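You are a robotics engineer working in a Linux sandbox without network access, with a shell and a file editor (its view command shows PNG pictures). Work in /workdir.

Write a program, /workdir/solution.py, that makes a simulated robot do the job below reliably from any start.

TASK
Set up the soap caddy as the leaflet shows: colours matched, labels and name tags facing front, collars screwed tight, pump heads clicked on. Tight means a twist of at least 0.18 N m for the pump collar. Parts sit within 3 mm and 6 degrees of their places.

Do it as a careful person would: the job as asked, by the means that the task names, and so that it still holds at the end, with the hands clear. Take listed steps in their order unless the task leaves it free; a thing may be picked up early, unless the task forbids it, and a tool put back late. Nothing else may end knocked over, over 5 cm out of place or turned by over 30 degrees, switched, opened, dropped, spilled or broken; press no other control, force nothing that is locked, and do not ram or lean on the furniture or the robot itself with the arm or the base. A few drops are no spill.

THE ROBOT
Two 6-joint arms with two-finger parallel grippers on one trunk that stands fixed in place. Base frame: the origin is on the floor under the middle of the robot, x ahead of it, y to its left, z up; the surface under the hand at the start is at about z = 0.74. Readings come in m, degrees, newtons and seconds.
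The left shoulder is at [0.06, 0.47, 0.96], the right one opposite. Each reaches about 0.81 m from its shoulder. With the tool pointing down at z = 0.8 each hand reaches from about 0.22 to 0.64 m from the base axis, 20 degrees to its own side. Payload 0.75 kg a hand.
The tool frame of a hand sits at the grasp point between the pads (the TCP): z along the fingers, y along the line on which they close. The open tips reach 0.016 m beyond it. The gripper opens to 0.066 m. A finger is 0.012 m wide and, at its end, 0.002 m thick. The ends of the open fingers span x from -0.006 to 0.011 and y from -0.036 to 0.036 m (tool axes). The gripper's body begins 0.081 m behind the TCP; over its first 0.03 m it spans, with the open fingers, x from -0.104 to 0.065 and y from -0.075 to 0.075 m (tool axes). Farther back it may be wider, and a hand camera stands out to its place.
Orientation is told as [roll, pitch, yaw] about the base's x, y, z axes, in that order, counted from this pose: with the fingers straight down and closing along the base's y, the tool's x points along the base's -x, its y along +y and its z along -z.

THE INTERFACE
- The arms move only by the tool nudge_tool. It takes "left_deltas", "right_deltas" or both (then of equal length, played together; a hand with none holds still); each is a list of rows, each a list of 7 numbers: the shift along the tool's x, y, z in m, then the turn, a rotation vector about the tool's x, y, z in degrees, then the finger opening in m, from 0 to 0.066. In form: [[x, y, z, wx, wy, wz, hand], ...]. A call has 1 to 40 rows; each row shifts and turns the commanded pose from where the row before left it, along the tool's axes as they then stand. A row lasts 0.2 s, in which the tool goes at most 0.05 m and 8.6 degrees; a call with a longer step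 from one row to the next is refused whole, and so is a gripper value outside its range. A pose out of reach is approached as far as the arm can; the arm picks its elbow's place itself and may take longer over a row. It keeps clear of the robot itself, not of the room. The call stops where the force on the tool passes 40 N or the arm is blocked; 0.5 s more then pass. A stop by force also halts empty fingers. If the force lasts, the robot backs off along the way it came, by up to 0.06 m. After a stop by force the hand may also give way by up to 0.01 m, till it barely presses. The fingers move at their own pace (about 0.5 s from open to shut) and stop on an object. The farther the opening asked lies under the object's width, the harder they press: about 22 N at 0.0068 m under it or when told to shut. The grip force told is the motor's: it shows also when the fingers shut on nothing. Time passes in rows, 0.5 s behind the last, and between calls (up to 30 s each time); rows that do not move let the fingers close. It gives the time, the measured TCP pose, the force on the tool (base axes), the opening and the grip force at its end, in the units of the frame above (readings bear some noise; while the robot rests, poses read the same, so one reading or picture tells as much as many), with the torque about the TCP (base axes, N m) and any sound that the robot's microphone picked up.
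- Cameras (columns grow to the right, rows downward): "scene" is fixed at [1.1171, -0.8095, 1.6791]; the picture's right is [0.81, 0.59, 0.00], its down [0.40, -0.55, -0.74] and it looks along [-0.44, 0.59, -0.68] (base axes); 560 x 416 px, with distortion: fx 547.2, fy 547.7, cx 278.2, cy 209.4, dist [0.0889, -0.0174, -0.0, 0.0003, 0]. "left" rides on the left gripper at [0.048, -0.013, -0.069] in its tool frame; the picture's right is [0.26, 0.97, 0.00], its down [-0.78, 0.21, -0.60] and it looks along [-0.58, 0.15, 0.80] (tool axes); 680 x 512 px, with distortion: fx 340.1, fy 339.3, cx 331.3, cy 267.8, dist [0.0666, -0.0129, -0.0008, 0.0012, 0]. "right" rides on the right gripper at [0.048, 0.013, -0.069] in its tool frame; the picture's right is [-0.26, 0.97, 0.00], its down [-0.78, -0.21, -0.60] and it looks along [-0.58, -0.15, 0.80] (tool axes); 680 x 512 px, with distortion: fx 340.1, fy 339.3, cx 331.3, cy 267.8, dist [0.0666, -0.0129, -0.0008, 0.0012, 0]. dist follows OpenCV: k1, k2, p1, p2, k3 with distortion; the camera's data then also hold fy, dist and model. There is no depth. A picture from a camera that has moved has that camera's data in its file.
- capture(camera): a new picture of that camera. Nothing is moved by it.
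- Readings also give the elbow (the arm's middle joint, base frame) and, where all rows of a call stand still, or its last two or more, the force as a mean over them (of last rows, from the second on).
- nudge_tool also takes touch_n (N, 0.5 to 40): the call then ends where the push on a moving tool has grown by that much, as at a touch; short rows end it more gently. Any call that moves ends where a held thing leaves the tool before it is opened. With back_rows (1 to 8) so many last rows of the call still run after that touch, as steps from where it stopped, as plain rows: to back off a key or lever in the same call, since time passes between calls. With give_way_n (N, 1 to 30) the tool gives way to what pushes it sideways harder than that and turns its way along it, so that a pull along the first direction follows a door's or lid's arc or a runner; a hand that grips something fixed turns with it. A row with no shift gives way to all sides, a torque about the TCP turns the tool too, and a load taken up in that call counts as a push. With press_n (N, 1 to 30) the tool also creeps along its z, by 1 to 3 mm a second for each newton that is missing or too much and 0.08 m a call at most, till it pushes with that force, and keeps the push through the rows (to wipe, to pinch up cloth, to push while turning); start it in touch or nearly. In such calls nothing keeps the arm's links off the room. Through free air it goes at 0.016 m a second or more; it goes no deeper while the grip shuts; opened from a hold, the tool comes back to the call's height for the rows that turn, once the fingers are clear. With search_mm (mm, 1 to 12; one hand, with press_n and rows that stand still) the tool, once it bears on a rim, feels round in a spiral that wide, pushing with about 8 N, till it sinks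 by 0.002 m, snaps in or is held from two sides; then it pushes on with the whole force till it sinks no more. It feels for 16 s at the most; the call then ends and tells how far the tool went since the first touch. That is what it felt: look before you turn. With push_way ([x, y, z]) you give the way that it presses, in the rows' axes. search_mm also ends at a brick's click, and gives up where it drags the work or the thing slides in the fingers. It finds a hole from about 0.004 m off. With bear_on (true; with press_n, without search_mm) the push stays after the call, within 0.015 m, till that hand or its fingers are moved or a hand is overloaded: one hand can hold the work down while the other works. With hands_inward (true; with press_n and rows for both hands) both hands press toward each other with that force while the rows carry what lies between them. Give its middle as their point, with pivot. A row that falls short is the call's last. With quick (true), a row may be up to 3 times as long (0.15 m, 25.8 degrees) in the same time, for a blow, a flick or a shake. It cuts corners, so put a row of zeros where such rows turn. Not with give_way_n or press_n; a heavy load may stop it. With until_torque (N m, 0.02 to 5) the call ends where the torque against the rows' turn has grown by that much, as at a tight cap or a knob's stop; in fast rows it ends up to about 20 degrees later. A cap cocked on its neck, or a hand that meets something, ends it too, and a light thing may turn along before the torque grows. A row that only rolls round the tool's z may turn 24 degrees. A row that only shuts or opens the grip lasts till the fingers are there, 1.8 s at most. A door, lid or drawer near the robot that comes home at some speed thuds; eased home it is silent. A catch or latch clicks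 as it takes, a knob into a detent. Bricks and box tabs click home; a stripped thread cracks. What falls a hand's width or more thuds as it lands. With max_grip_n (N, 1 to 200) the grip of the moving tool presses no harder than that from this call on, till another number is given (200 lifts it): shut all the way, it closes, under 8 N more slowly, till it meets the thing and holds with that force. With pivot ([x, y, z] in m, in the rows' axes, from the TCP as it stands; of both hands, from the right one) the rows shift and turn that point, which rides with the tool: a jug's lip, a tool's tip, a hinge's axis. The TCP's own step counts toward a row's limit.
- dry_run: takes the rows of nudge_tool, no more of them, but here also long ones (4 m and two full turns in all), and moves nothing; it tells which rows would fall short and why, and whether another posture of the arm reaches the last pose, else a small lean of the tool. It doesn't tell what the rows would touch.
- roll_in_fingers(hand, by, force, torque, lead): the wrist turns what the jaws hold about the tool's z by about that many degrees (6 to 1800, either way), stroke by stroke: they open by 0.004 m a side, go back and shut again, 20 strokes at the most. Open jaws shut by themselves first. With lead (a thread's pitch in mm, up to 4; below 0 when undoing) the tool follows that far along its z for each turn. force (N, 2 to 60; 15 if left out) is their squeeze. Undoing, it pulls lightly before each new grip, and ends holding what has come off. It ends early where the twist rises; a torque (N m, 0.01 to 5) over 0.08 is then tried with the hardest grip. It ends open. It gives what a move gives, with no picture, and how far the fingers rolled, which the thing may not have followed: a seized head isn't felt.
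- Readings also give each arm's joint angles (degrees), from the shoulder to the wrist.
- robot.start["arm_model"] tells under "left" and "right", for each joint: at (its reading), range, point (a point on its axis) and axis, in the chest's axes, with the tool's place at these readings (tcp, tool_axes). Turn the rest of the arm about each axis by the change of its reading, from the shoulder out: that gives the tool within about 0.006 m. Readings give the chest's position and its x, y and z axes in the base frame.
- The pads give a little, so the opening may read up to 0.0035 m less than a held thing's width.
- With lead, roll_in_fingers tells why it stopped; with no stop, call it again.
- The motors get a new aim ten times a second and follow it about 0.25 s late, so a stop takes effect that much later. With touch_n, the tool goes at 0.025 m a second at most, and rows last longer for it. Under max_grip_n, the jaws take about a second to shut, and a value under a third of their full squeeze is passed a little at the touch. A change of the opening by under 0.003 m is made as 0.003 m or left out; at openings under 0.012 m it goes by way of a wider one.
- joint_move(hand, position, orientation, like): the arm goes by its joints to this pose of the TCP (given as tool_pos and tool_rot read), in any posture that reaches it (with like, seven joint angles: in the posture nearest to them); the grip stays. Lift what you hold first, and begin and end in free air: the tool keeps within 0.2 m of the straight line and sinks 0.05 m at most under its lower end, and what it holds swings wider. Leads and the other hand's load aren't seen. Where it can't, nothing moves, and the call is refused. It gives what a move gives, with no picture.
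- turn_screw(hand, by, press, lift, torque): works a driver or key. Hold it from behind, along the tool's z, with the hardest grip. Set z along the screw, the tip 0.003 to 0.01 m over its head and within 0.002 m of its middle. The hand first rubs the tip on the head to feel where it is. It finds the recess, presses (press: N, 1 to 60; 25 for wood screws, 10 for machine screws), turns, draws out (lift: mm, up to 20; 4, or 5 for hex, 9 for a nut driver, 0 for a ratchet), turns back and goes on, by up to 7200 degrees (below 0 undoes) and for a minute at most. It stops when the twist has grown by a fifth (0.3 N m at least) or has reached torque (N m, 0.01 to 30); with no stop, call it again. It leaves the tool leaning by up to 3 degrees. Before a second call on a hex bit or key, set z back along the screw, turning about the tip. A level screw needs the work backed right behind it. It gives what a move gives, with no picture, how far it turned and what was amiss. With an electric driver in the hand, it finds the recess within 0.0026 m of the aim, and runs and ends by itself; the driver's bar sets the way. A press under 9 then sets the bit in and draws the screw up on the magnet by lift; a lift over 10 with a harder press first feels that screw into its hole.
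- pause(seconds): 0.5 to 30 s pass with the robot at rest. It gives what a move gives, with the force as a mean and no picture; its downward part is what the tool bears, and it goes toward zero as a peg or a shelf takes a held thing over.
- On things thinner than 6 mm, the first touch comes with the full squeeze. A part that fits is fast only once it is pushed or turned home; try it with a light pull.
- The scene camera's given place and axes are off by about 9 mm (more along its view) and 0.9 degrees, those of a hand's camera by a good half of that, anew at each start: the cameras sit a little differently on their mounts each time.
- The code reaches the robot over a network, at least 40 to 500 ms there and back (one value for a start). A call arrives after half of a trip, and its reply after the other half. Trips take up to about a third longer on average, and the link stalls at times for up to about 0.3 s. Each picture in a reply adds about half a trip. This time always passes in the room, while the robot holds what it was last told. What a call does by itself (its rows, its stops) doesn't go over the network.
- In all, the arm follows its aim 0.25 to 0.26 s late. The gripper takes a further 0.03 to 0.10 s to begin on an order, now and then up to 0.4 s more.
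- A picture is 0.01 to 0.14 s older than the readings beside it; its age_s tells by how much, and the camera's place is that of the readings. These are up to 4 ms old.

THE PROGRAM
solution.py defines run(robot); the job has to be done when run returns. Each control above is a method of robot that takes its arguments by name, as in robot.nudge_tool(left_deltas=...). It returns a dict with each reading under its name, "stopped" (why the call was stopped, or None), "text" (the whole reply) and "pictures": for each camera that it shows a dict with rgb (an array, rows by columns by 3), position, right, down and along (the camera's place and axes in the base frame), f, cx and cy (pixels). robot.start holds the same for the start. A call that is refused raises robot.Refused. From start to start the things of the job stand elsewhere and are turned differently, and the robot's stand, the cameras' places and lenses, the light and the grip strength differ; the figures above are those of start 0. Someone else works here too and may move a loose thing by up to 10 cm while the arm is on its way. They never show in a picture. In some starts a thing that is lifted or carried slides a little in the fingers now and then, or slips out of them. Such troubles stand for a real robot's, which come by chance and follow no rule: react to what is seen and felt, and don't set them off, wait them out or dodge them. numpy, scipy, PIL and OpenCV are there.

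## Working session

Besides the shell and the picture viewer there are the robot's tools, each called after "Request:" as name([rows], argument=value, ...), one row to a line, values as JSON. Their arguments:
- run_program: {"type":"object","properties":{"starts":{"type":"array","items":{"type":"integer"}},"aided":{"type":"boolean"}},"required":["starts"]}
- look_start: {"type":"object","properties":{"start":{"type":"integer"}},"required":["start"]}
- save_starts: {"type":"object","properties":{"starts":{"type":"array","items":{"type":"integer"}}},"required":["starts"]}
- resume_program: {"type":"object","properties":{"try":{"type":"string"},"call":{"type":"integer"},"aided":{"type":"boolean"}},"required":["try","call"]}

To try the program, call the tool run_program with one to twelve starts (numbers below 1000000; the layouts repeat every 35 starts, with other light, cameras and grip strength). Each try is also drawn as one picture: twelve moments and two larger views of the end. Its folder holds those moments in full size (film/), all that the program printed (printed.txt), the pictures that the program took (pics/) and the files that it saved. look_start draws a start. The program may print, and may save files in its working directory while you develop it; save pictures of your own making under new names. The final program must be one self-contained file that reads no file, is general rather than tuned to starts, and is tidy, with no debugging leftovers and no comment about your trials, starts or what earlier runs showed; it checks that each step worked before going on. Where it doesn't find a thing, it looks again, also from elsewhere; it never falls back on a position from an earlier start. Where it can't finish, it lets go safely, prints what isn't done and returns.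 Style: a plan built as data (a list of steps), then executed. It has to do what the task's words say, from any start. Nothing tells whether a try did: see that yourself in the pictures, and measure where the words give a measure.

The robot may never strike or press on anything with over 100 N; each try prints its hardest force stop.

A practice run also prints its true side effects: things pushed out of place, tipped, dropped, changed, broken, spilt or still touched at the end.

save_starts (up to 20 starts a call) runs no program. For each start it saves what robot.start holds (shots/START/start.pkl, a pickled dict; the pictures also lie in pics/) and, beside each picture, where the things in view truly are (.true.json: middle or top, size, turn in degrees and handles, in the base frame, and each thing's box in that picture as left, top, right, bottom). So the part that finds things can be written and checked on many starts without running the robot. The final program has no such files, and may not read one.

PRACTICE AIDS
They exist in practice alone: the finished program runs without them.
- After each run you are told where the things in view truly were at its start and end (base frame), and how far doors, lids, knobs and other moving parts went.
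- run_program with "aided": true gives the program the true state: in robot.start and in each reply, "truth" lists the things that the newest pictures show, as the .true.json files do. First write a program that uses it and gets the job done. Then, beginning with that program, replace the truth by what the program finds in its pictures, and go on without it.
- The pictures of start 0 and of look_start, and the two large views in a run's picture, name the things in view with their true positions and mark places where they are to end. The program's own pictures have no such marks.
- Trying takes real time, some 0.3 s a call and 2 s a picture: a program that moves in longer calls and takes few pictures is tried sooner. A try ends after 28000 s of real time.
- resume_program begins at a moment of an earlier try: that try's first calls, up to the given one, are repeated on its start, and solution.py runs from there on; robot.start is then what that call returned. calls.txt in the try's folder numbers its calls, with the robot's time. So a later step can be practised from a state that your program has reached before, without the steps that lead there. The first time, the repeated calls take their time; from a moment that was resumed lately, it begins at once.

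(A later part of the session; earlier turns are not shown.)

```bash
cd /workdir && ls && wc -l dev/*.py && cat build.sh mk.sh && cat dev/m_job.py dev/w_run.py
```

```text
__pycache__
build.sh
dev
dev_bak1
dev_bak2
dev_bak3
dev_bak4
dev_bak5
dev_bak6
dev_bak7
dev_bak8
exp
mk.sh
old
pics
runs
shots
solution.py
start0
tmp
   180 dev/a_geo.py
   144 dev/b_pic.py
   232 dev/c_belief.py
   168 dev/d_kin.py
    75 dev/e_parts.py
   238 dev/f_arm.py
   119 dev/g_room.py
   171 dev/h_cell.py
   171 dev/i_find.py
   275 dev/j_holds.py
   420 dev/k_hands.py
   282 dev/m_job.py
    11 dev/w_run.py
   130 dev/x_dbg.py
  2616 total
#!/bin/bash
# build.sh [experiment file]
cd /workdir
if [ -n "$1" ]; then cat dev/[a-w]_*.py dev/x_dbg.py $1 > solution.py; else cat dev/[a-w]_*.py > solution.py; fi
python3 -m py_compile solution.py
#!/bin/bash
# mk.sh [run_folder step] : dev build, optionally resuming before a step of an earlier run; LAST=n stops after a step
cd /workdir
if [ -n "$1" ]; then c=$(grep -a "^SAVED s$2 " runs/$1/log.txt | awk '{print $4}'); r="('/workdir/runs/$1/s$2.pkl',$2,$c)"; echo "resume $1 call $c"; else r=None; fi
(echo "RESUME=$r; LAST=${LAST:-99}; $EXTRA"; cat exp/full.py) > tmp/cur.py; ./build.sh tmp/cur.py


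# ---------------------------------------------------------------------- the job

ROUND_PARTS = ("pump", "collar")
CADDY_SPOTS = [upright(x, y, 0) for x, ys in ((-43, (-37, -18, 0, 18, 37)), (-15, (-30, 0, 30)), (15, (0,))) for y in ys]
FROM_BEHIND, FROM_THE_SIDE = [(0, 1, 0), (0.85, 0, 0.5)], [(1, 0, 0.45)]
ALLOWED_SHIFT, ALLOWED_TURN, LIMIT_SHIFT, LIMIT_TURN = 1.8, 3.0, 3.0, 6.0
UNDOABLE = 100.0


class Job(Hands):
    """Where each part belongs, and getting it there."""

    def places(self, kind, colour, any_way_round=False):
        """The sites at which a part of a kind is in its place at the station of a colour."""
        fit = FITS[kind]
        base, = self.all(fit.base, None if fit.base == "caddy" else colour)
        station = pose((0, PITCH * (COLOURS.index(colour) - 1) * (base is self.caddy), 0))
        return [Site(base, station @ upright(*fit.seat, yaw), (fit.entry + 12) * fit.way)
                for yaw in (range(0, 360, 30) if kind in ROUND_PARTS or any_way_round else [0])]

    def occupant(self, kind, colour):
        place = self.places(kind, colour)[0]
        return next((thing for thing in self.all(kind) if thing.parent is place.base and not thing.lost
                     and size(thing.local[:3, 3] - place.seat[:3, 3]) < 16), None)

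    def part_for(self, kind, colour):
        """The part for a station: the one of its colour, or one that is there, in a hand or still loose."""
        held = [arm.held for arm in self.arms.values() if arm.held and arm.held.kind == kind]
        loose = sorted((thing for thing in self.all(kind) if thing.parent is None), key=lambda thing: thing.frame[1, 3])
        return next(filter(None, [*self.all(kind, colour), self.occupant(kind, colour), *held, *loose]))

    def rests(self, thing, room):
        """Where a thing can be put down on its way: in the empty places of its kind, or on free ground.
        A clip may sit on a stem any way round, also on its own."""
        sites = [site for colour in COLOURS if thing.kind in ("tag", "bottle", "pump", "clip")
                 and self.occupant(thing.kind, colour) in (None, thing)
                 for site in self.places(thing.kind, colour, thing.kind == "clip")[colour == thing.colour:]]
        return sites + ([] if thing.kind in ("tag", "pump") else self.free_ground(thing, room))

    def free_ground(self, thing, room):
        return free_spots(room, thing.kind, spots(range(-80, 181, 35), range(-385, 386, 35)))

    def next_leg(self, thing, goals):
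        """How best to go on bringing a thing to a goal, from where it stands or is held. A tag may go from hand to hand."""
        arms, room, holder = self.arms.values(), self.room(without=[thing]), self.holder_of(thing)
        if holder:
            fetch = [(holder, [holder.hold._replace(tool=inverse(thing.local))], np.zeros(1))]
        else:
            source = Site(thing.parent, thing.local, FITS[thing.kind].lift * UP)
            fetch = choices_at(arms, room, thing.kind, source, thing.failed_holds)
        leg = plan_carry(arms, room, thing.kind, fetch, goals, functools.cache(lambda: self.rests(thing, room)))
        if thing.kind != "tag":
            return leg
        first = cheapest(Leg(arm, holds[costs.argmin()], None, costs.min()) for arm, holds, costs in fetch)
        return cheapest([leg, plan_passes(first, easiest(arms, room, "tag", goals[0]))])

    def put_aside(self, arm):
        """Stand the held thing on free ground; a tag or a pump, which cannot stand, where it was taken."""
        thing, room = arm.held, self.room(without=self.missing)
        sites = [thing.last_site] if thing.kind in ("tag", "pump") else self.free_ground(thing, room)
        hold = arm.hold._replace(tool=raised(arm.hold.tool, 6))
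        self.set_down(arm, cheapest(best_legs([(arm, [hold], 0)], room, sites)).site)

    def deposit(self, arm, site):
        """Leave the held thing at a site."""
        thing = arm.held
        thing.next_site = site
        if site.base is None:
            return self.set_down(arm, site)
        if not self.insert(arm, site.base, site.seat):
            if thing.kind not in ("tag", "pump"):
                self.put_aside(arm)
            raise Trouble(f"the {thing} does not go into its place")
        height = max(self.way_out(thing, site.base, site.seat), 0) if thing.kind == "collar" else 0
        self.leave_in(arm, site.base, raised(site.seat, height))

    def bring(self, thing, goals):
        """Bring a thing to one of the goals, by way of rests or of the other hand if need be."""
        for _ in range(5):
            leg = self.next_leg(thing, goals)
            if leg.arm is None:
                break
            arm = leg.arm
            print('==', thing, desc(leg, thing), leg.site.frame[:3, 3], 'passes', len(leg.passes))
            if arm.held is not thing:
                self.take(arm, thing, leg.hold)
            for hold in leg.passes:
                self.hand_over(arm, hold)
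                arm = arm.other
            self.deposit(arm, leg.site)
            if any(leg.site is goal for goal in goals):
                return
        raise Trouble(f"the {thing} cannot be brought to its place")

    def rehearse(self, carries, spot, later):
        """What it would cost to do carries with the caddy at a spot; what can wait counts for a tenth."""
        kept, total = self.belief.keep(), 0.0
        self.caddy.local = spot
        for carry_now, weight in [*zip(carries, itertools.repeat(1.0)), *zip(later, itertools.repeat(0.1))]:
            thing, goals = self.part_for(*carry_now), self.places(*carry_now)
            total += weight * min(self.next_leg(thing, goals).cost, UNDOABLE)
            thing.put(goals[0].base, goals[0].seat, spread(0, 0))
        self.belief.restore(kept)
        return total

    def find_parts(self):
        """Find every part; the tags' holders are under the tags."""
        for arm in self.arms.values():
            arm.relax()
        self.find_lost()
        for holder, tag in zip(self.all("holder"), self.all("tag")):
            holder.local, holder.lost = tag.frame.copy(), False

    def clear_way(self, colour):
        """If a bottle keeps the hands from a tag, stand that bottle behind the tray."""
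        tag, = self.all("tag", colour)
        bottle = min(self.all("bottle"), key=lambda bottle: size((bottle.frame - tag.frame)[:2, 3]))
        source = Site(None, tag.frame, FITS["tag"].lift * UP)
        hindered, free = [easiest(self.arms.values(), self.room(without=gone), "tag", source).cost
                          for gone in ([tag], [tag, bottle])]
        if hindered > free + 0.7 or self.holder_of(bottle):
            sites = free_spots(self.room(without=[bottle]), "bottle", spots([-170], range(-400, -279, 30)))
            self.bring(bottle, [site for site in sites if site.frame[0, 0] > 0.99])

    def arrange_caddy(self, carries, later=()):
        """Draw the caddy to where the arms can best do the carries, unless it stands well enough."""
        costs = [self.rehearse(carries, spot, later) for spot in CADDY_SPOTS]
        target = CADDY_SPOTS[np.argmin(costs)]
        print('   spots', np.array(costs))
        for _ in range(7):
            miss, cost = step_between(self.caddy.frame, target), self.rehearse(carries, self.caddy.frame, later)
            print('   caddy miss', mm(miss), round(cost, 1))
            if size(miss[:2]) + 100 * abs(miss[5]) < 4 or (abs(np.degrees(miss[5])) < 3 and cost < 1.15 * min(costs) + 2):
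                return
            self.drag(target)
        raise Trouble("the caddy does not come to where it is needed")

    def put(self, kind, colour):
        """Put a part in its place at the station of a colour."""
        thing, goals = self.part_for(kind, colour), self.places(kind, colour)
        if thing is self.occupant(kind, colour) and (kind != "clip" or abs(yaw_of(thing.local)) < 20):
            return
        if kind == "tag" and not thing.parent and self.next_leg(thing, goals).arm is None:
            self.arrange_caddy([(kind, colour)])
        self.bring(thing, goals)

    def fasten(self, kind, colour):
        """Screw a collar tight or click a head on, unless that is done."""
        self.put(kind, colour)
        thing = self.occupant(kind, colour)
        if not thing.is_fast:
            self.tighten(thing) if kind == "collar" else self.press_again(thing, self.places(kind, colour)[0])

    def check(self, kind, colour):
        """Look afresh at a part that sits loosely: put it back if it has gone, and straighten it if it has shifted."""
        self.fasten(kind, colour) if kind == "head" else self.put(kind, colour)
        thing, place = self.occupant(kind, colour), self.places(kind, colour)[0]
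        thing.loosen(SEATED_DOUBTS[kind])
        self.park(self.nearest_arm(thing.frame[:3, 3]).other)
        self.locate(thing, FROM_BEHIND)
        miss = step_between(place.frame, thing.frame)
        print('   check', thing, mm(miss), err(self, thing), yaws(self, None))
        if size(miss[:3]) > ALLOWED_SHIFT or abs(np.degrees(miss[5])) > ALLOWED_TURN:
            if thing is self.occupant(kind, colour):
                self.straighten(thing, place)
            raise Trouble(f"the {thing} does not sit as it should")

    def confirm(self, kind, colour):
        """Look afresh at a clip that is under its head, and tap it back if it has shifted toward the limits.
        Sideways it keeps to the stem, as the head does."""
        clip, head, taps = self.occupant(kind, colour), self.occupant("head", colour), Counter()
        place = self.places(kind, colour)[0]
        while head and clip and clip.parent is place.base:
            clip.put(place.base, upright(clip.local[0, 3], head.local[1, 3], place.seat[2, 3], yaw_of(clip.local)),
                     spread((1.5, 0.35, 0.05), (0.05, 0.05, 6)))
            self.locate(clip, FROM_THE_SIDE, 40)
            miss = inverse(place.frame) @ clip.frame
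            out, turn = miss[0, 3], yaw_of(miss)
            print('   confirm', clip, mm(step_between(place.frame, clip.frame)), err(self, clip), fine(self, place.base), yaws(self, None))
            is_done = (out < 2.2 and abs(turn) < 3.7) or sum(taps.values()) == 6
            if is_done and size(miss[:3, 3]) < LIMIT_SHIFT and abs(turn) < LIMIT_TURN:
                return
            if is_done or clip.parent is not place.base:
                break
            way = (-1, 0, 0) if out >= 2.2 else (0, -np.sign(turn), 0)
            taps[way] += 1
            self.tap(clip, head, np.array(way), 0.4 * taps[way] + 0.5 * out * abs(way[0]))
        raise Failure(f"the {kind} is out of its place")

    def note_drop(self, thing):
        """A thing has slipped out: it is likely to be where it came from or was going, or else straight below."""
        x, y = thing.frame[:2, 3]
        sites = [site for site in (thing.last_site, thing.next_site) if site and size(site.frame[:2, 3] - (x, y)) < 15]
        base, seat, _ = sites[0] if sites else (None, upright(x, y, ground(x, y), yaw_of(thing.frame)), None)
        thing.put(base, seat, spread(3, (1, 1, 5)))
        thing.missed = DOUBTFUL

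    def recover(self):
        """After trouble: note what has dropped, open empty fingers and draw the hands back."""
        for arm in self.arms.values():
            if arm.held and (arm.held.is_fast or arm.width < 0.4 * arm.hold.width):
                self.note_drop(arm.held)
                arm.held = None
            if arm.held:
                arm.held.put(arm.tool, inverse(arm.hold.tool), sliding(3, 3) + spread(0.3, 1))
            arm.relax()
            if not arm.held and not arm.opening and arm.width > 1:
                arm.grip(min(arm.width + 16, OPEN))
            arm.back_out()

    def attempt(self, step):
        """Do a step, with further tries after trouble. Returns None, or what went wrong in the end."""
        trouble = None
        for thing in self.things:
            thing.is_faint = False
        for _ in range(5):
            try:
                if trouble:
                    self.recover()
                if step.action not in (Job.find_parts, Job.withdraw):
                    self.review()
                return step.action(self, *step.arguments)
            except (Trouble, self.robot.Refused) as error:
                trouble = str(error)
                print('TROUBLE', step.text, ':', trouble, self.robot.calls)
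            except Failure as error:
                return str(error)
            except (ArithmeticError, LookupError, TypeError, ValueError, AttributeError) as error:
                trouble = repr(error)
                print('TROUBLE CRASH', step.text, traceback.format_exc())
        return trouble

    def withdraw(self):
        """Put down what is still held, and take the hands away."""
        self.recover()
        for arm in self.arms.values():
            if arm.held:
                self.put_aside(arm)
        for arm in self.arms.values():
            self.park(arm)

    def work(self, plan):
        """Go through the steps. After one that fails the hands let go, and stop if the rest depends on it."""
        for number, step in enumerate(plan):
            trouble = self.attempt(step)
            if trouble:
                say(f"Could not {step.text}: {trouble}.")
                if self.attempt(PLAN[-1]) or step.action in (Job.find_parts, Job.put, Job.fasten):
                    say("Not done:", "; ".join(later.text for later in plan[number:]))
                    return


Step = namedtuple("Step", "text action arguments")
CARRIES = {kind: [(kind, colour) for colour in COLOURS[::way]]
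           for kind, way in (("tag", -1), ("bottle", -1), ("pump", 1), ("collar", 1), ("clip", -1), ("head", 1))}
AFTER_TAGS = [each for kind in CARRIES if kind != "tag" for each in CARRIES[kind]]


def steps_for(kind, *actions):
    """For each station in turn, a step for each of the texts, actions and kinds of parts."""
    return [Step(text.format(colour), action, (*(other or [kind]), colour))
            for _, colour in CARRIES[kind] for text, action, *other in actions]


PLAN = [
    Step("find the parts", Job.find_parts, ()),
    *[Step(f"clear the way to the {colour} tag", Job.clear_way, (colour,)) for colour in COLOURS],
    Step("draw the caddy within reach for the tags", Job.arrange_caddy, (CARRIES["tag"], AFTER_TAGS)),
    *steps_for("tag", ("put the {} name tag into its slot", Job.put)),
    Step("draw the caddy within reach for the rest", Job.arrange_caddy, (AFTER_TAGS,)),
    *steps_for("bottle", ("stand the {} bottle in its pocket", Job.put)),
    *steps_for("pump", ("put a pump into the {} bottle", Job.put)),
    *steps_for("collar", ("put a collar on the {} bottle", Job.put), ("screw the {} bottle's collar tight", Job.fasten)),
    *steps_for("clip", ("slide the {} lock clip on", Job.put)),
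    *steps_for("head", ("see that the {} lock clip sits right", Job.check, "clip"),
               ("click a head onto the {} bottle", Job.fasten)),
    *steps_for("head", ("see that the {} bottle's head faces front", Job.check)),
    *steps_for("clip", ("see that the {} lock clip is still on", Job.confirm)),
    Step("take the hands away", Job.withdraw, ()),
]


def run(robot):
    kit = find_kit(robot.start["pictures"]["scene"])
    for camera in ("scene", "left", "right"):
        if kit is None:
            kit = find_kit(robot.capture(camera=camera)["pictures"][camera])
    if kit is None:
        say("Nothing is done: the trays with the parts were not found.")
    else:
        Job(robot, kit).work(PLAN)
```

```bash
cd /workdir && cat dev/k_hands.py
```

```text
# ---------------------------------------------------------------------- taking things and putting them

def sliding(shift, turn):
    """The doubt, in the tool's axes, of a thing that may have slid between the pads."""
    return spread((shift, 0.1 * shift, shift), (0.3 * turn, turn, 0.3 * turn))


Fit = namedtuple("Fit", "base seat way entry enough lift sight corner lean", defaults=(None, None))
FITS = {
    "tag": Fit("caddy", (SLOT_X, 0, 20), UP, 14, 3, 28, 10, (2, 22), (3, 8)),
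    "bottle": Fit("caddy", (POCKET_X, 0, 8), UP, 26, 4, 40, 25, (23, 23), (7, 7)),
    "pump": Fit("bottle", (0, 0, 7.5), UP, 111.5, 4, 125, 45),
    "collar": Fit("bottle", (0, 0, 115.7), UP, 35, 9, 25, 0),
    "clip": Fit("bottle", (0, 0, 123.8), np.array([1.0, 0, 0]), 18, 3, 40, 6),
    "head": Fit("bottle", (0, 0, 136.9), UP, 13.6, 8, 25, 0),
}
COLLAR_HOME, THREAD_PITCH, FIRM_TWIST, FINEST_GRIP_STEP = 107.8, 3.175, 0.23, 3.05
SEATED_DOUBTS = {"tag": flat(0.3, 0.5), "bottle": flat(0.3, 0.5), "pump": spread((1, 1, 0.2), (0.7, 0.7, 0)),
                 "collar": spread((0.3, 0.3, 1.5), (2, 2, 0)), "clip": flat(1.5, 4),
                 "head": spread((0.3, 0.3, 1), (0.5, 0.5, 4))}
LEAN_IN = [(-3, -4, 4, 1), (-3, -4, -2.5, 1), (3.5, -4, -4, 1), (2.5, 3.5, -4.5, 1), (1.5, 2.5, -11, 0.2)]


class Hands(Finder):
    """What the arms do with any kind of thing."""

    def sighted(self, arm, thing, is_sure=False):
        """Look at a thing; a faint match will do if there is little doubt that it is there."""
        if self.look(arm).get(thing, 0) < (0.3 if is_sure or thing.is_faint else 0.5):
            thing.missed = DOUBTFUL
            raise Trouble(f"the {thing} is not where it was")

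    def grasp(self, arm, thing, hold, way):
        """Come to a thing from a way off, in the world's axes, and shut the fingers on it."""
        arm.opening = hold.opening
        self.travel(arm, arm.solve(pose(way) @ thing.frame @ hold.tool)[0], [arm.solve(thing.frame @ hold.tool)[0]])
        self.sighted(arm, thing)
        arm.line(pose(12 * unit(way)) @ thing.frame @ hold.tool)
        self.sighted(arm, thing, is_sure=True)
        arm.reach(thing.frame @ hold.tool, 1.2)
        self.look(arm)
        arm.grip(0)
        if abs(arm.width + 1 - hold.width) > 2.5:
            print('      width', state(arm), rel(arm.tool, thing, hold.tool)); self.look(arm)
            thing.missed, thing.failed_holds = DOUBTFUL, thing.failed_holds + [hold]
            raise Trouble(f"the fingers did not get a proper hold of the {thing}")
        if not arm.other.held:
            thing.last_site = Site(thing.parent, thing.local, FITS[thing.kind].lift * UP)
        thing.attach(arm.tool)
        arm.held, arm.hold = thing, hold
        self.centre_in_fingers(arm)
        arm.hold = hold._replace(tool=inverse(thing.local))

    def take(self, arm, thing, hold):
        """Grip a thing and lift it out of where it stands."""
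        self.grasp(arm, thing, hold, HOVER * UP)
        start = arm.frame
        arm.free_spot = carry(raised(start, FITS[thing.kind].lift), FINGERTIP)
        arm.line(raised(start, 12), pace=6, free=False)
        arm.line(raised(start, FITS[thing.kind].lift), pace=15, free=False)
        self.see_held(arm)

    def hand_over(self, giver, hold):
        """Pass what an arm holds to the other arm."""
        thing, joints = giver.held, plan_meeting(giver, self.room(), hold)
        if joints is None:
            raise Trouble(f"the {thing} cannot be passed from hand to hand")
        self.travel(giver, joints)
        self.see_held(giver)
        thing.loosen(sliding(2, 2), giver.hold.point)
        self.grasp(giver.other, thing, hold, -APPROACH * (thing.frame @ hold.tool)[:3, 2])
        print('      passed', state(giver), state(giver.other))
        giver.held, giver.free_spot = None, carry(giver.frame, FINGERTIP - APPROACH * UP)
        giver.grip(giver.hold.opening)
        giver.back_out()
        self.see_held(giver.other)

    def centre_in_fingers(self, arm):
        """Shut fingers have the thing midway between them, and square to their pads."""
        thing, point = arm.held, carry(arm.held.local, arm.hold.point)
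        aslant = np.degrees(thing.local[1, 2])
        thing.loosen(spread((0.5, 0.5 + abs(point[1]), 0.5), (1 + abs(aslant), 1, 3)), arm.hold.point)
        rows = thing.rows_against(arm.tool, carry(thing.frame, arm.hold.point))
        self.belief.measure(np.array([rows[1], np.cross(thing.local[:3, 2], (0, 1, 0)) @ rows[3:]]),
                            -np.array([point[1], thing.local[1, 2]]), np.diag([0.2, 0.01]) ** 2)

    def see_held(self, arm, watchers=()):
        """Measure anew how a thing sits in the fingers, where it may have slid. The farther it would have
        to have slid, the better the pictures have to match."""
        thing, shots = arm.held, [self.shot(each) for each in (*watchers, arm)]
        for shot in shots:
            self.fit(shot, [other for other in self.things if other is not thing])
        if thing.kind == "head":
            self.turn_spout(shots[-1], thing)
        kept, fits, points = self.belief.keep(), [], np.array([(0, 0, 0), arm.hold.point])
        for start, shift, turn in ((None, 0.5, 0.7), (None, 4, 5), (None, 8, 15), (inverse(arm.hold.tool), 1.5, 2)):
            self.belief.restore(kept)
            if start is not None:
                thing.put(arm.tool, start, spread(0.4, 0.5))
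            before = carry(thing.local, points)
            thing.loosen(sliding(shift, turn), arm.hold.point)
            for shot in shots:
                self.fit_together(shot, [thing], 0.0)
            outlines = [outline for outline in (shot.outline(thing) for shot in shots) if len(outline) >= 12]
            slid = max(map(size, carry(thing.local, points) - before))
            fits.append((np.mean([outline.match() for outline in outlines] or 0) - 0.01 * (shift + slid), self.belief.keep()))
        match, best = max(fits, key=lambda fit: fit[0])
        self.belief.restore(best)
        dbg_held(self, arm, shots, [round(f[0], 2) for f in fits], inhand(arm))
        if match < 0.25 and not thing.is_fast:
            raise Trouble(f"the {thing} cannot be made out in the fingers")

    def see_home(self, arm, base, seat, watchers):
        """See how the held thing sits in its seat. A bottle that is let go leaning rocks and throws its clip off,
        so the hand at a clip or a head moves till the bottle stands upright and the clip is all the way on."""
        thing, way = arm.held, (base.frame @ seat)[:3, :3] @ FITS[arm.held.kind].way
        if thing.kind not in ("clip", "head"):
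            return self.see_held(arm, watchers)
        for tries_left in (3, 2, 1, 0):
            arm.relax()
            standing = base.local
            base.loosen(spread(0, (0.7, 0.7, 0)))
            try:
                self.see_held(arm, watchers)
                shift, out = -seat[2, 3] * base.frame[:3, 2] * (1, 1, 0), self.way_out(thing, base, seat)
                if thing.kind == "clip" and out < 6:
                    shift -= max(out - 0.5, 0) * way + max((thing.frame - base.frame @ seat)[2, 3] - 1.5, 0) * UP
                print('      ease', -seat[2, 3] * base.frame[:2, 2], rel(thing, base, seat), shift, fine(self, base))
            finally:
                base.put(self.caddy, standing, SEATED_DOUBTS["bottle"])
            if size(shift) < 1 or not tries_left:
                return
            arm.line(pose(shift) @ arm.frame, pace=3)

    def let_go(self, arm):
        """Take the load off, open the fingers and lift them clear."""
        arm.relax()
        if arm.held.kind in ('clip', 'head'): print('      relaxed', state(arm), fine(self, arm.held))
        arm.held.attach(None)
        arm.held = None
        arm.grip(arm.hold.opening)
        arm.line(raised(arm.frame, HOVER), pace=10)

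    def watch(self, worker, point, later):
        """Bring the other arm's camera to look at a point from across the worker's own line of sight.
        Returns the arms that watch now: that one, or none."""
        sight = point - (worker.shoulder.frame @ chain(later[0])[6] @ worker.camera.local)[:3, 3]
        joints = self.viewpoint(worker.other, point, 160, 25, [sight, sight * (1, 1, 0)], later, spare=45)
        path = None if joints is None else route(worker.other, self.room(worker.other), joints)
        if not path:
            return []
        worker.other.opening = OPEN
        worker.other.fly(path)
        return [worker.other]

    def tool_for(self, arm, base, seat, out, aside=(0, 0)):
        """The tool's pose at which the held thing is a way out of its seat, and aside of it.
        A clip tips so easily between the fingers that the hand does not follow its tipping."""
        way, held = FITS[arm.held.kind].way, arm.held.local
        if arm.held.kind == "clip":
            held = pose(carry(held, arm.hold.point), arm.hold.tool[:3, :3].T) @ pose(-arm.hold.point)
        shift = out * way + aside[0] * np.cross((0, 1, 0), way) + (0, aside[1], 0)
        return base.frame @ seat @ pose(shift) @ inverse(held)

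    def way_out(self, thing, base, seat):
        """How far a thing is from its seat, along the way by which it goes in."""
        return (inverse(base.frame @ seat) @ thing.frame)[:3, 3] @ FITS[thing.kind].way

    def line_up(self, arm, base, seat):
        """Bring the held thing just before its seat, and measure how the two stand to each other.
        Returns the arms that watch."""
        fit = FITS[arm.held.kind]
        joints = arm.solve(np.array([self.tool_for(arm, base, seat, out) for out in (fit.entry + 8, 0)]))[0]
        hover = arm.solve(raised(self.tool_for(arm, base, seat, fit.entry + 8), 20))[0]
        self.travel(arm, hover, joints)
        watchers = self.watch(arm, carry(base.frame @ seat, fit.entry * fit.way + fit.sight * UP), joints)
        self.see_held(arm, watchers)
        arm.line(self.tool_for(arm, base, seat, fit.entry + 8), pace=8)
        sights = [self.look(arm)]
        print('      own', rel(arm.held, base, seat), inhand(arm), err(self, arm.held))
        for watcher in watchers:
            arm.held.loosen(sliding(1.5, 1.5) + spread(0.3, 0.7), arm.hold.point)
            sights.append(self.look(watcher))
            print('      obs', rel(arm.held, base, seat), inhand(arm), err(self, arm.held))
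        matches = [sight[each] for sight in sights for each in (base, self.caddy) if each in sight]
        if max(matches, default=1) < 0.25 and not base.is_faint:
            base.missed = self.caddy.missed = DOUBTFUL
            raise Trouble(f"the {base} is not where it was")
        return watchers

    def lean_in(self, arm, base, seat, attempt):
        """Dip one corner of the held thing into its opening, slide it against the walls and straighten it."""
        thing, fit = arm.held, FITS[arm.held.kind]
        options = []
        for signs in itertools.product((-1, 1), repeat=2):
            corner, tools = np.r_[np.multiply(signs, fit.corner), 0], []
            for x, y, out, lean in LEAN_IN:
                axes = spin(np.radians(lean * np.array([-signs[1] * fit.lean[1], signs[0] * fit.lean[0], 0])))
                place = corner + np.r_[np.multiply(signs, (x, y)), fit.entry + out]
                tools.append(base.frame @ seat @ pose(place, axes) @ pose(-corner) @ inverse(thing.local))
            joints, costs = arm.solve(np.array(tools))
            gap = self.room(arm, without=[base]).gaps(arm.balls(joints), enough=8.0).min()
            options.append((costs.max() - 0.5 * gap, tools))
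        options.sort(key=lambda option: option[0])
        options = [tools for cost, tools in options if cost <= options[0][0] + 1.5]
        first, *others = options[attempt % len(options)]
        arm.line(first, pace=6)
        arm.glide(*others)
        print('      lean', rel(thing, base, seat))
        if self.way_out(thing, base, seat) > fit.entry - 5:
            self.jiggle(arm, others[-1])

    def jiggle(self, arm, tool):
        """Free a thing that has stuck on its way in: bear on it, turning it to and fro as it circles a little."""
        middle = (tool @ arm.held.local)[:3, 3]
        arm.glide(*[pose(middle) @ upright(np.cos(turn), np.sin(turn), 0, 2.5 * np.sin(turn)) @ pose(-middle) @ tool
                    for turn in np.radians(range(90, 721, 90))], tool, pace=3.0)
        self.caddy.loosen(flat(0.7, 0.7))
        print('      jiggled', mm(arm.miss(tool, arm.held.local[:3, 3])))

    def push_home(self, arm, base, seat):
        """Lower the held thing into its seat, and press lightly. Stop if it stands on something on the way."""
        thing = arm.held
        for out in np.arange(0, self.way_out(thing, base, seat) - 8, 24)[::-1]:
            arm.line(self.tool_for(arm, base, seat, out), pace=6, free=False)
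            if self.way_out(thing, base, seat) > out + 10:
                return
        arm.press(self.tool_for(arm, base, seat, 0), -2.5 * UP, thing.local[:3, 3])
        if self.way_out(thing, base, seat) > 2.5:
            self.jiggle(arm, self.tool_for(arm, base, seat, -1))

    def slide_on(self, arm, base, seat):
        """Slide the held clip round the stem, but not so far that the bottle leans. Stop if a prong catches."""
        point = arm.held.local[:3, 3]
        mouth, midway, home = [raised(self.tool_for(arm, base, seat, out), 1.5) for out in (15, 7, 0.6)]
        arm.reach(mouth, 0.9, point)
        print('      mouth', rel(arm.held, base, seat))
        arm.line(midway, pace=3)
        print('      midway', rel(arm.held, base, seat))
        if size(arm.miss(midway, point)[:2]) < 3:
            arm.reach(home, 0.9, point)
        print('      slid', rel(arm.held, base, seat), state(arm))

    def press_on(self, arm, base, seat):
        """Lower the held head onto the spigot and click it on. It had better come down a little behind than
        in front: a stem that is jerked forward flings its clip off."""
        head, entry, behind = arm.held, FITS["head"].entry, (-0.7, 0)
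        arm.reach(self.tool_for(arm, base, seat, entry + 7, behind), 1.5, head.local[:3, 3])
        print('      reach', rel(head, base, seat))
        arm.line(self.tool_for(arm, base, seat, entry - 4, behind), pace=4, free=False)
        print('      down', rel(head, base, seat))
        self.click(arm, base, seat)

    def click(self, arm, base, seat):
        """Press the held head down, harder and harder till it snaps. Stop if it has missed the spigot."""
        head, aside = arm.held, np.zeros(2)
        for force in range(3, 22, 3):
            out = self.way_out(head, base, seat)
            if force > 9 and out > FITS["head"].entry - 2.5:
                break
            aside -= (inverse(base.frame) @ head.frame)[:2, 3]
            arm.press(self.tool_for(arm, base, seat, max(out - 3, 0), aside), -force * UP, head.local[:3, 3])
            print('      press', force, rel(head, base, seat), state(arm), fine(self, base) if force > 3 else '')
            if "snap" in arm.reply["text"]:
                break
        if "snap" not in arm.reply["text"]:
            arm.grip(0)
        head.is_fast = "snap" in arm.reply["text"]

    def insert(self, arm, base, seat):
        """Put the held thing into its seat, and see that it is there. False if it will not go in, or has slid
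        so far in the fingers that their tips would be in the way."""
        thing, fit = arm.held, FITS[arm.held.kind]
        way = (base.frame @ seat)[:3, :3] @ fit.way
        for attempt in range(4):
            watchers = self.line_up(arm, base, seat)
            if thing.kind in ("clip", "head") and size(carry(thing.local, arm.hold.point) - FINGERTIP + 3.5 * UP) > 6:
                break
            if fit.corner:
                self.lean_in(arm, base, seat, attempt)
            if not fit.corner or self.way_out(thing, base, seat) < fit.entry - 5:
                {"clip": self.slide_on, "head": self.press_on}.get(thing.kind, self.push_home)(arm, base, seat)
                self.see_home(arm, base, seat, watchers)
                print('      home', rel(thing, base, seat), state(arm), err(self, thing))
                if thing.is_fast or max(self.way_out(thing, base, seat), (thing.frame - base.frame @ seat)[2, 3]) < fit.enough:
                    return True
            arm.line(pose((fit.entry + 10 - self.way_out(thing, base, seat)) * way) @ arm.frame, pace=6, free=False)
        return False

    def leave_in(self, arm, base, seat):
        """Let go of the held thing in its seat, and see how it sits."""
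        thing = arm.held
        self.let_go(arm)
        self.caddy.loosen(flat(0.3, 0.2))
        thing.put(base, seat, SEATED_DOUBTS[thing.kind])
        self.sighted(arm, thing, is_sure=True)
        print('   seated', rel(thing, base, seat), err(self, thing), self.robot.calls, yaws(self, arm))

    def regrip(self, thing, site):
        """Take hold of a thing that is at a site, more or less. Returns the arm, and the arms that watch."""
        arm, hold, *_ = easiest(self.arms.values(), self.room(without=[thing]), thing.kind, site._replace(way=UP))
        if arm is None:
            raise Trouble(f"the {thing} does not sit as it should, and is out of reach")
        print('== regrip', thing, rel(thing, site.base, site.seat))
        self.grasp(arm, thing, hold, HOVER * UP)
        return arm, self.watch(arm, thing.frame[:3, 3], [arm.joints])

    def straighten(self, thing, site):
        """Bring a thing that sits askew to its place, without lifting it."""
        (arm, watchers), is_clip = self.regrip(thing, site), thing.kind == "clip"
        arm.reach(raised(self.tool_for(arm, site.base, site.seat, 0.6 * is_clip), is_clip), 0.9, thing.local[:3, 3])
        self.see_home(arm, site.base, site.seat, watchers)
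        self.leave_in(arm, site.base, site.seat)

    def tap(self, clip, head, way, depth):
        """Tap the tab of a clip that sits under a head, so that it skids a little along a way of its own.
        The arm is too jerky for that: it stands still while the fingers close to a depth beyond the touch."""
        point = np.array([24.7 if way[0] else 23, -3.6 * way[1], 7])
        site = Site(clip.parent, clip.local, np.zeros(3))
        arm, hold, *_ = plan_tap(self.arms.values(), self.room(without=[clip]), site, point, way)
        if arm is None:
            return
        print('== tap', clip, way, depth, desc(Leg(arm, hold, site, _[1]), clip))
        arm.opening = OPEN
        hover, *later = arm.solve(site.frame @ hold.tool @ np.array([pose(-HOVER * UP), np.eye(4)]))[0]
        self.travel(arm, hover, later)
        self.sighted(arm, site.base, is_sure=True)
        arm.reach(site.frame @ hold.tool, 1.5)
        self.look(arm)
        last = max(touching_opening(clip, arm.frame) - 2 * depth, touching_opening(head, arm.frame, 1.0))
        for opening in np.arange(last, min(last + 10, OPEN - FINEST_GRIP_STEP), FINEST_GRIP_STEP)[::-1]:
            arm.grip(opening); print('      tapped', opening, arm.width, fine(self, site.base))
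        arm.grip(OPEN)
        arm.back_out()

    def press_again(self, head, site):
        """Press a head that was not heard to snap. If it still is not, it has to be seen to be home."""
        arm, watchers = self.regrip(head, site)
        self.click(arm, site.base, site.seat)
        self.see_home(arm, site.base, site.seat, watchers)
        if not head.is_fast and self.way_out(head, site.base, site.seat) > 1.5:
            raise Trouble("the head does not click on")
        head.is_fast = True
        self.leave_in(arm, site.base, site.seat)

    def set_down(self, arm, site):
        """Stand the held thing on an open surface."""
        thing = arm.held
        self.travel(arm, arm.solve(site.frame @ pose(site.way) @ inverse(thing.local))[0])
        self.see_held(arm)
        arm.line(raised(site.frame, 6) @ inverse(thing.local), pace=6)
        arm.glide(raised(site.frame, -2.5) @ inverse(thing.local))
        place = upright(*thing.frame[:2, 3], site.frame[2, 3], yaw_of(thing.frame))
        self.let_go(arm)
        thing.put(None, place, flat(1.5, 2))
        self.sighted(arm, thing)

    def tighten(self, collar):
        """Screw a collar down stroke by stroke. Near its end the turn goes in small steps, till the twist is firm."""
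        bottle = collar.parent
        arm, stroke = plan_stroke(self.arms.values(), self.room(without=[collar]), carry(bottle.frame, COLLAR_HOME * UP))
        if arm is None:
            raise Trouble("no arm can turn the collar")
        print('   stroke', arm.side, len(stroke), 180 - tilt_of(stroke[0]))
        sinking = THREAD_PITCH * STROKE_STEP / 360

        def path(lower=0.0):
            return list(arm.solve(np.array([pose(collar.frame[:3, 3] - lower * (0.5 + k * sinking) * UP) @ tool
                                            for k, tool in enumerate(stroke)]))[0])

        arm.opening = STROKE_OPENING
        self.travel(arm, arm.solve(pose(collar.frame[:3, 3] + HOVER * UP) @ stroke[0])[0], later=path())
        self.sighted(arm, collar)
        arm.line(pose(collar.frame[:3, 3]) @ stroke[0], pace=8)
        idle, steps_left, is_tight = [], (collar.local[2, 3] - COLLAR_HOME) / sinking, False
        while not is_tight and steps_left > -60:
            self.sighted(arm, collar)
            turn, done = path(lower=1.0), 0
            arm.grip(0)
            while abs(arm.width + 1 - HOLDS["collar"][0].width) < 2.5 and done < len(turn) - 1 and not is_tight:
                count = int(np.clip(steps_left - 10, 1, len(turn) - 1 - done))
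                done, steps_left = done + count, steps_left - count
                collar.local[2, 3] = COLLAR_HOME + max(steps_left, 0) * sinking
                arm.follow(turn[done - count + 1:done + 1], free=False, start=turn[done - count])
                is_tight = arm.twist() > FIRM_TWIST + np.clip(np.median(idle or [0.1]), 0.02, 0.1)
                idle.append(arm.twist())
            arm.relax()
            arm.grip(STROKE_OPENING)
            if not done:
                break
            if not is_tight:
                arm.follow(path()[done::-1])
        arm.line(raised(arm.frame, HOVER), pace=10)
        collar.loosen(spread((0.1, 0.1, 2), 0))
        self.sighted(arm, collar)
        print('   tightened', is_tight, round(steps_left), np.array(idle), rel(collar, bottle), err(self, collar))
        if not is_tight or collar.local[2, 3] > COLLAR_HOME + 3:
            raise Trouble("the collar is not tight")
        collar.is_fast = True

    def drag(self, target):
        """Give the caddy one pull toward a pose, with shut fingers in a pocket."""
        caddy = self.caddy
        leg, slack, pull, end = plan_pull(self.arms.values(), self.room(without=[caddy]), caddy, target)
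        arm, tool = leg.arm, leg.site.seat @ leg.hold.tool
        arm.opening = 0.0
        self.travel(arm, arm.solve(raised(caddy.frame @ tool, HOVER))[0])
        self.sighted(arm, caddy)
        arm.line(caddy.frame @ tool, pace=10)
        arm.free_spot, caddy.missed = None, DOUBTFUL
        arm.line(caddy.frame @ pose(slack) @ tool, pace=6, free=False)
        arm.shove(caddy.frame @ pose(slack + pull) @ tool, FINGERTIP)
        arm.relax()
        back = pose(-0.6 * caddy.frame[:3, :3] @ slack) @ arm.frame
        arm.line(back, raised(back, HOVER), pace=10)
        caddy.put(None, end, flat(4 + 0.1 * size(pull), 2 + 0.06 * size(pull)))
        print('   drag', desc(leg, caddy), leg.hold.point, slack, pull, 'predicted', mm(step_between(target, caddy.frame)))
        self.locate(caddy)
```

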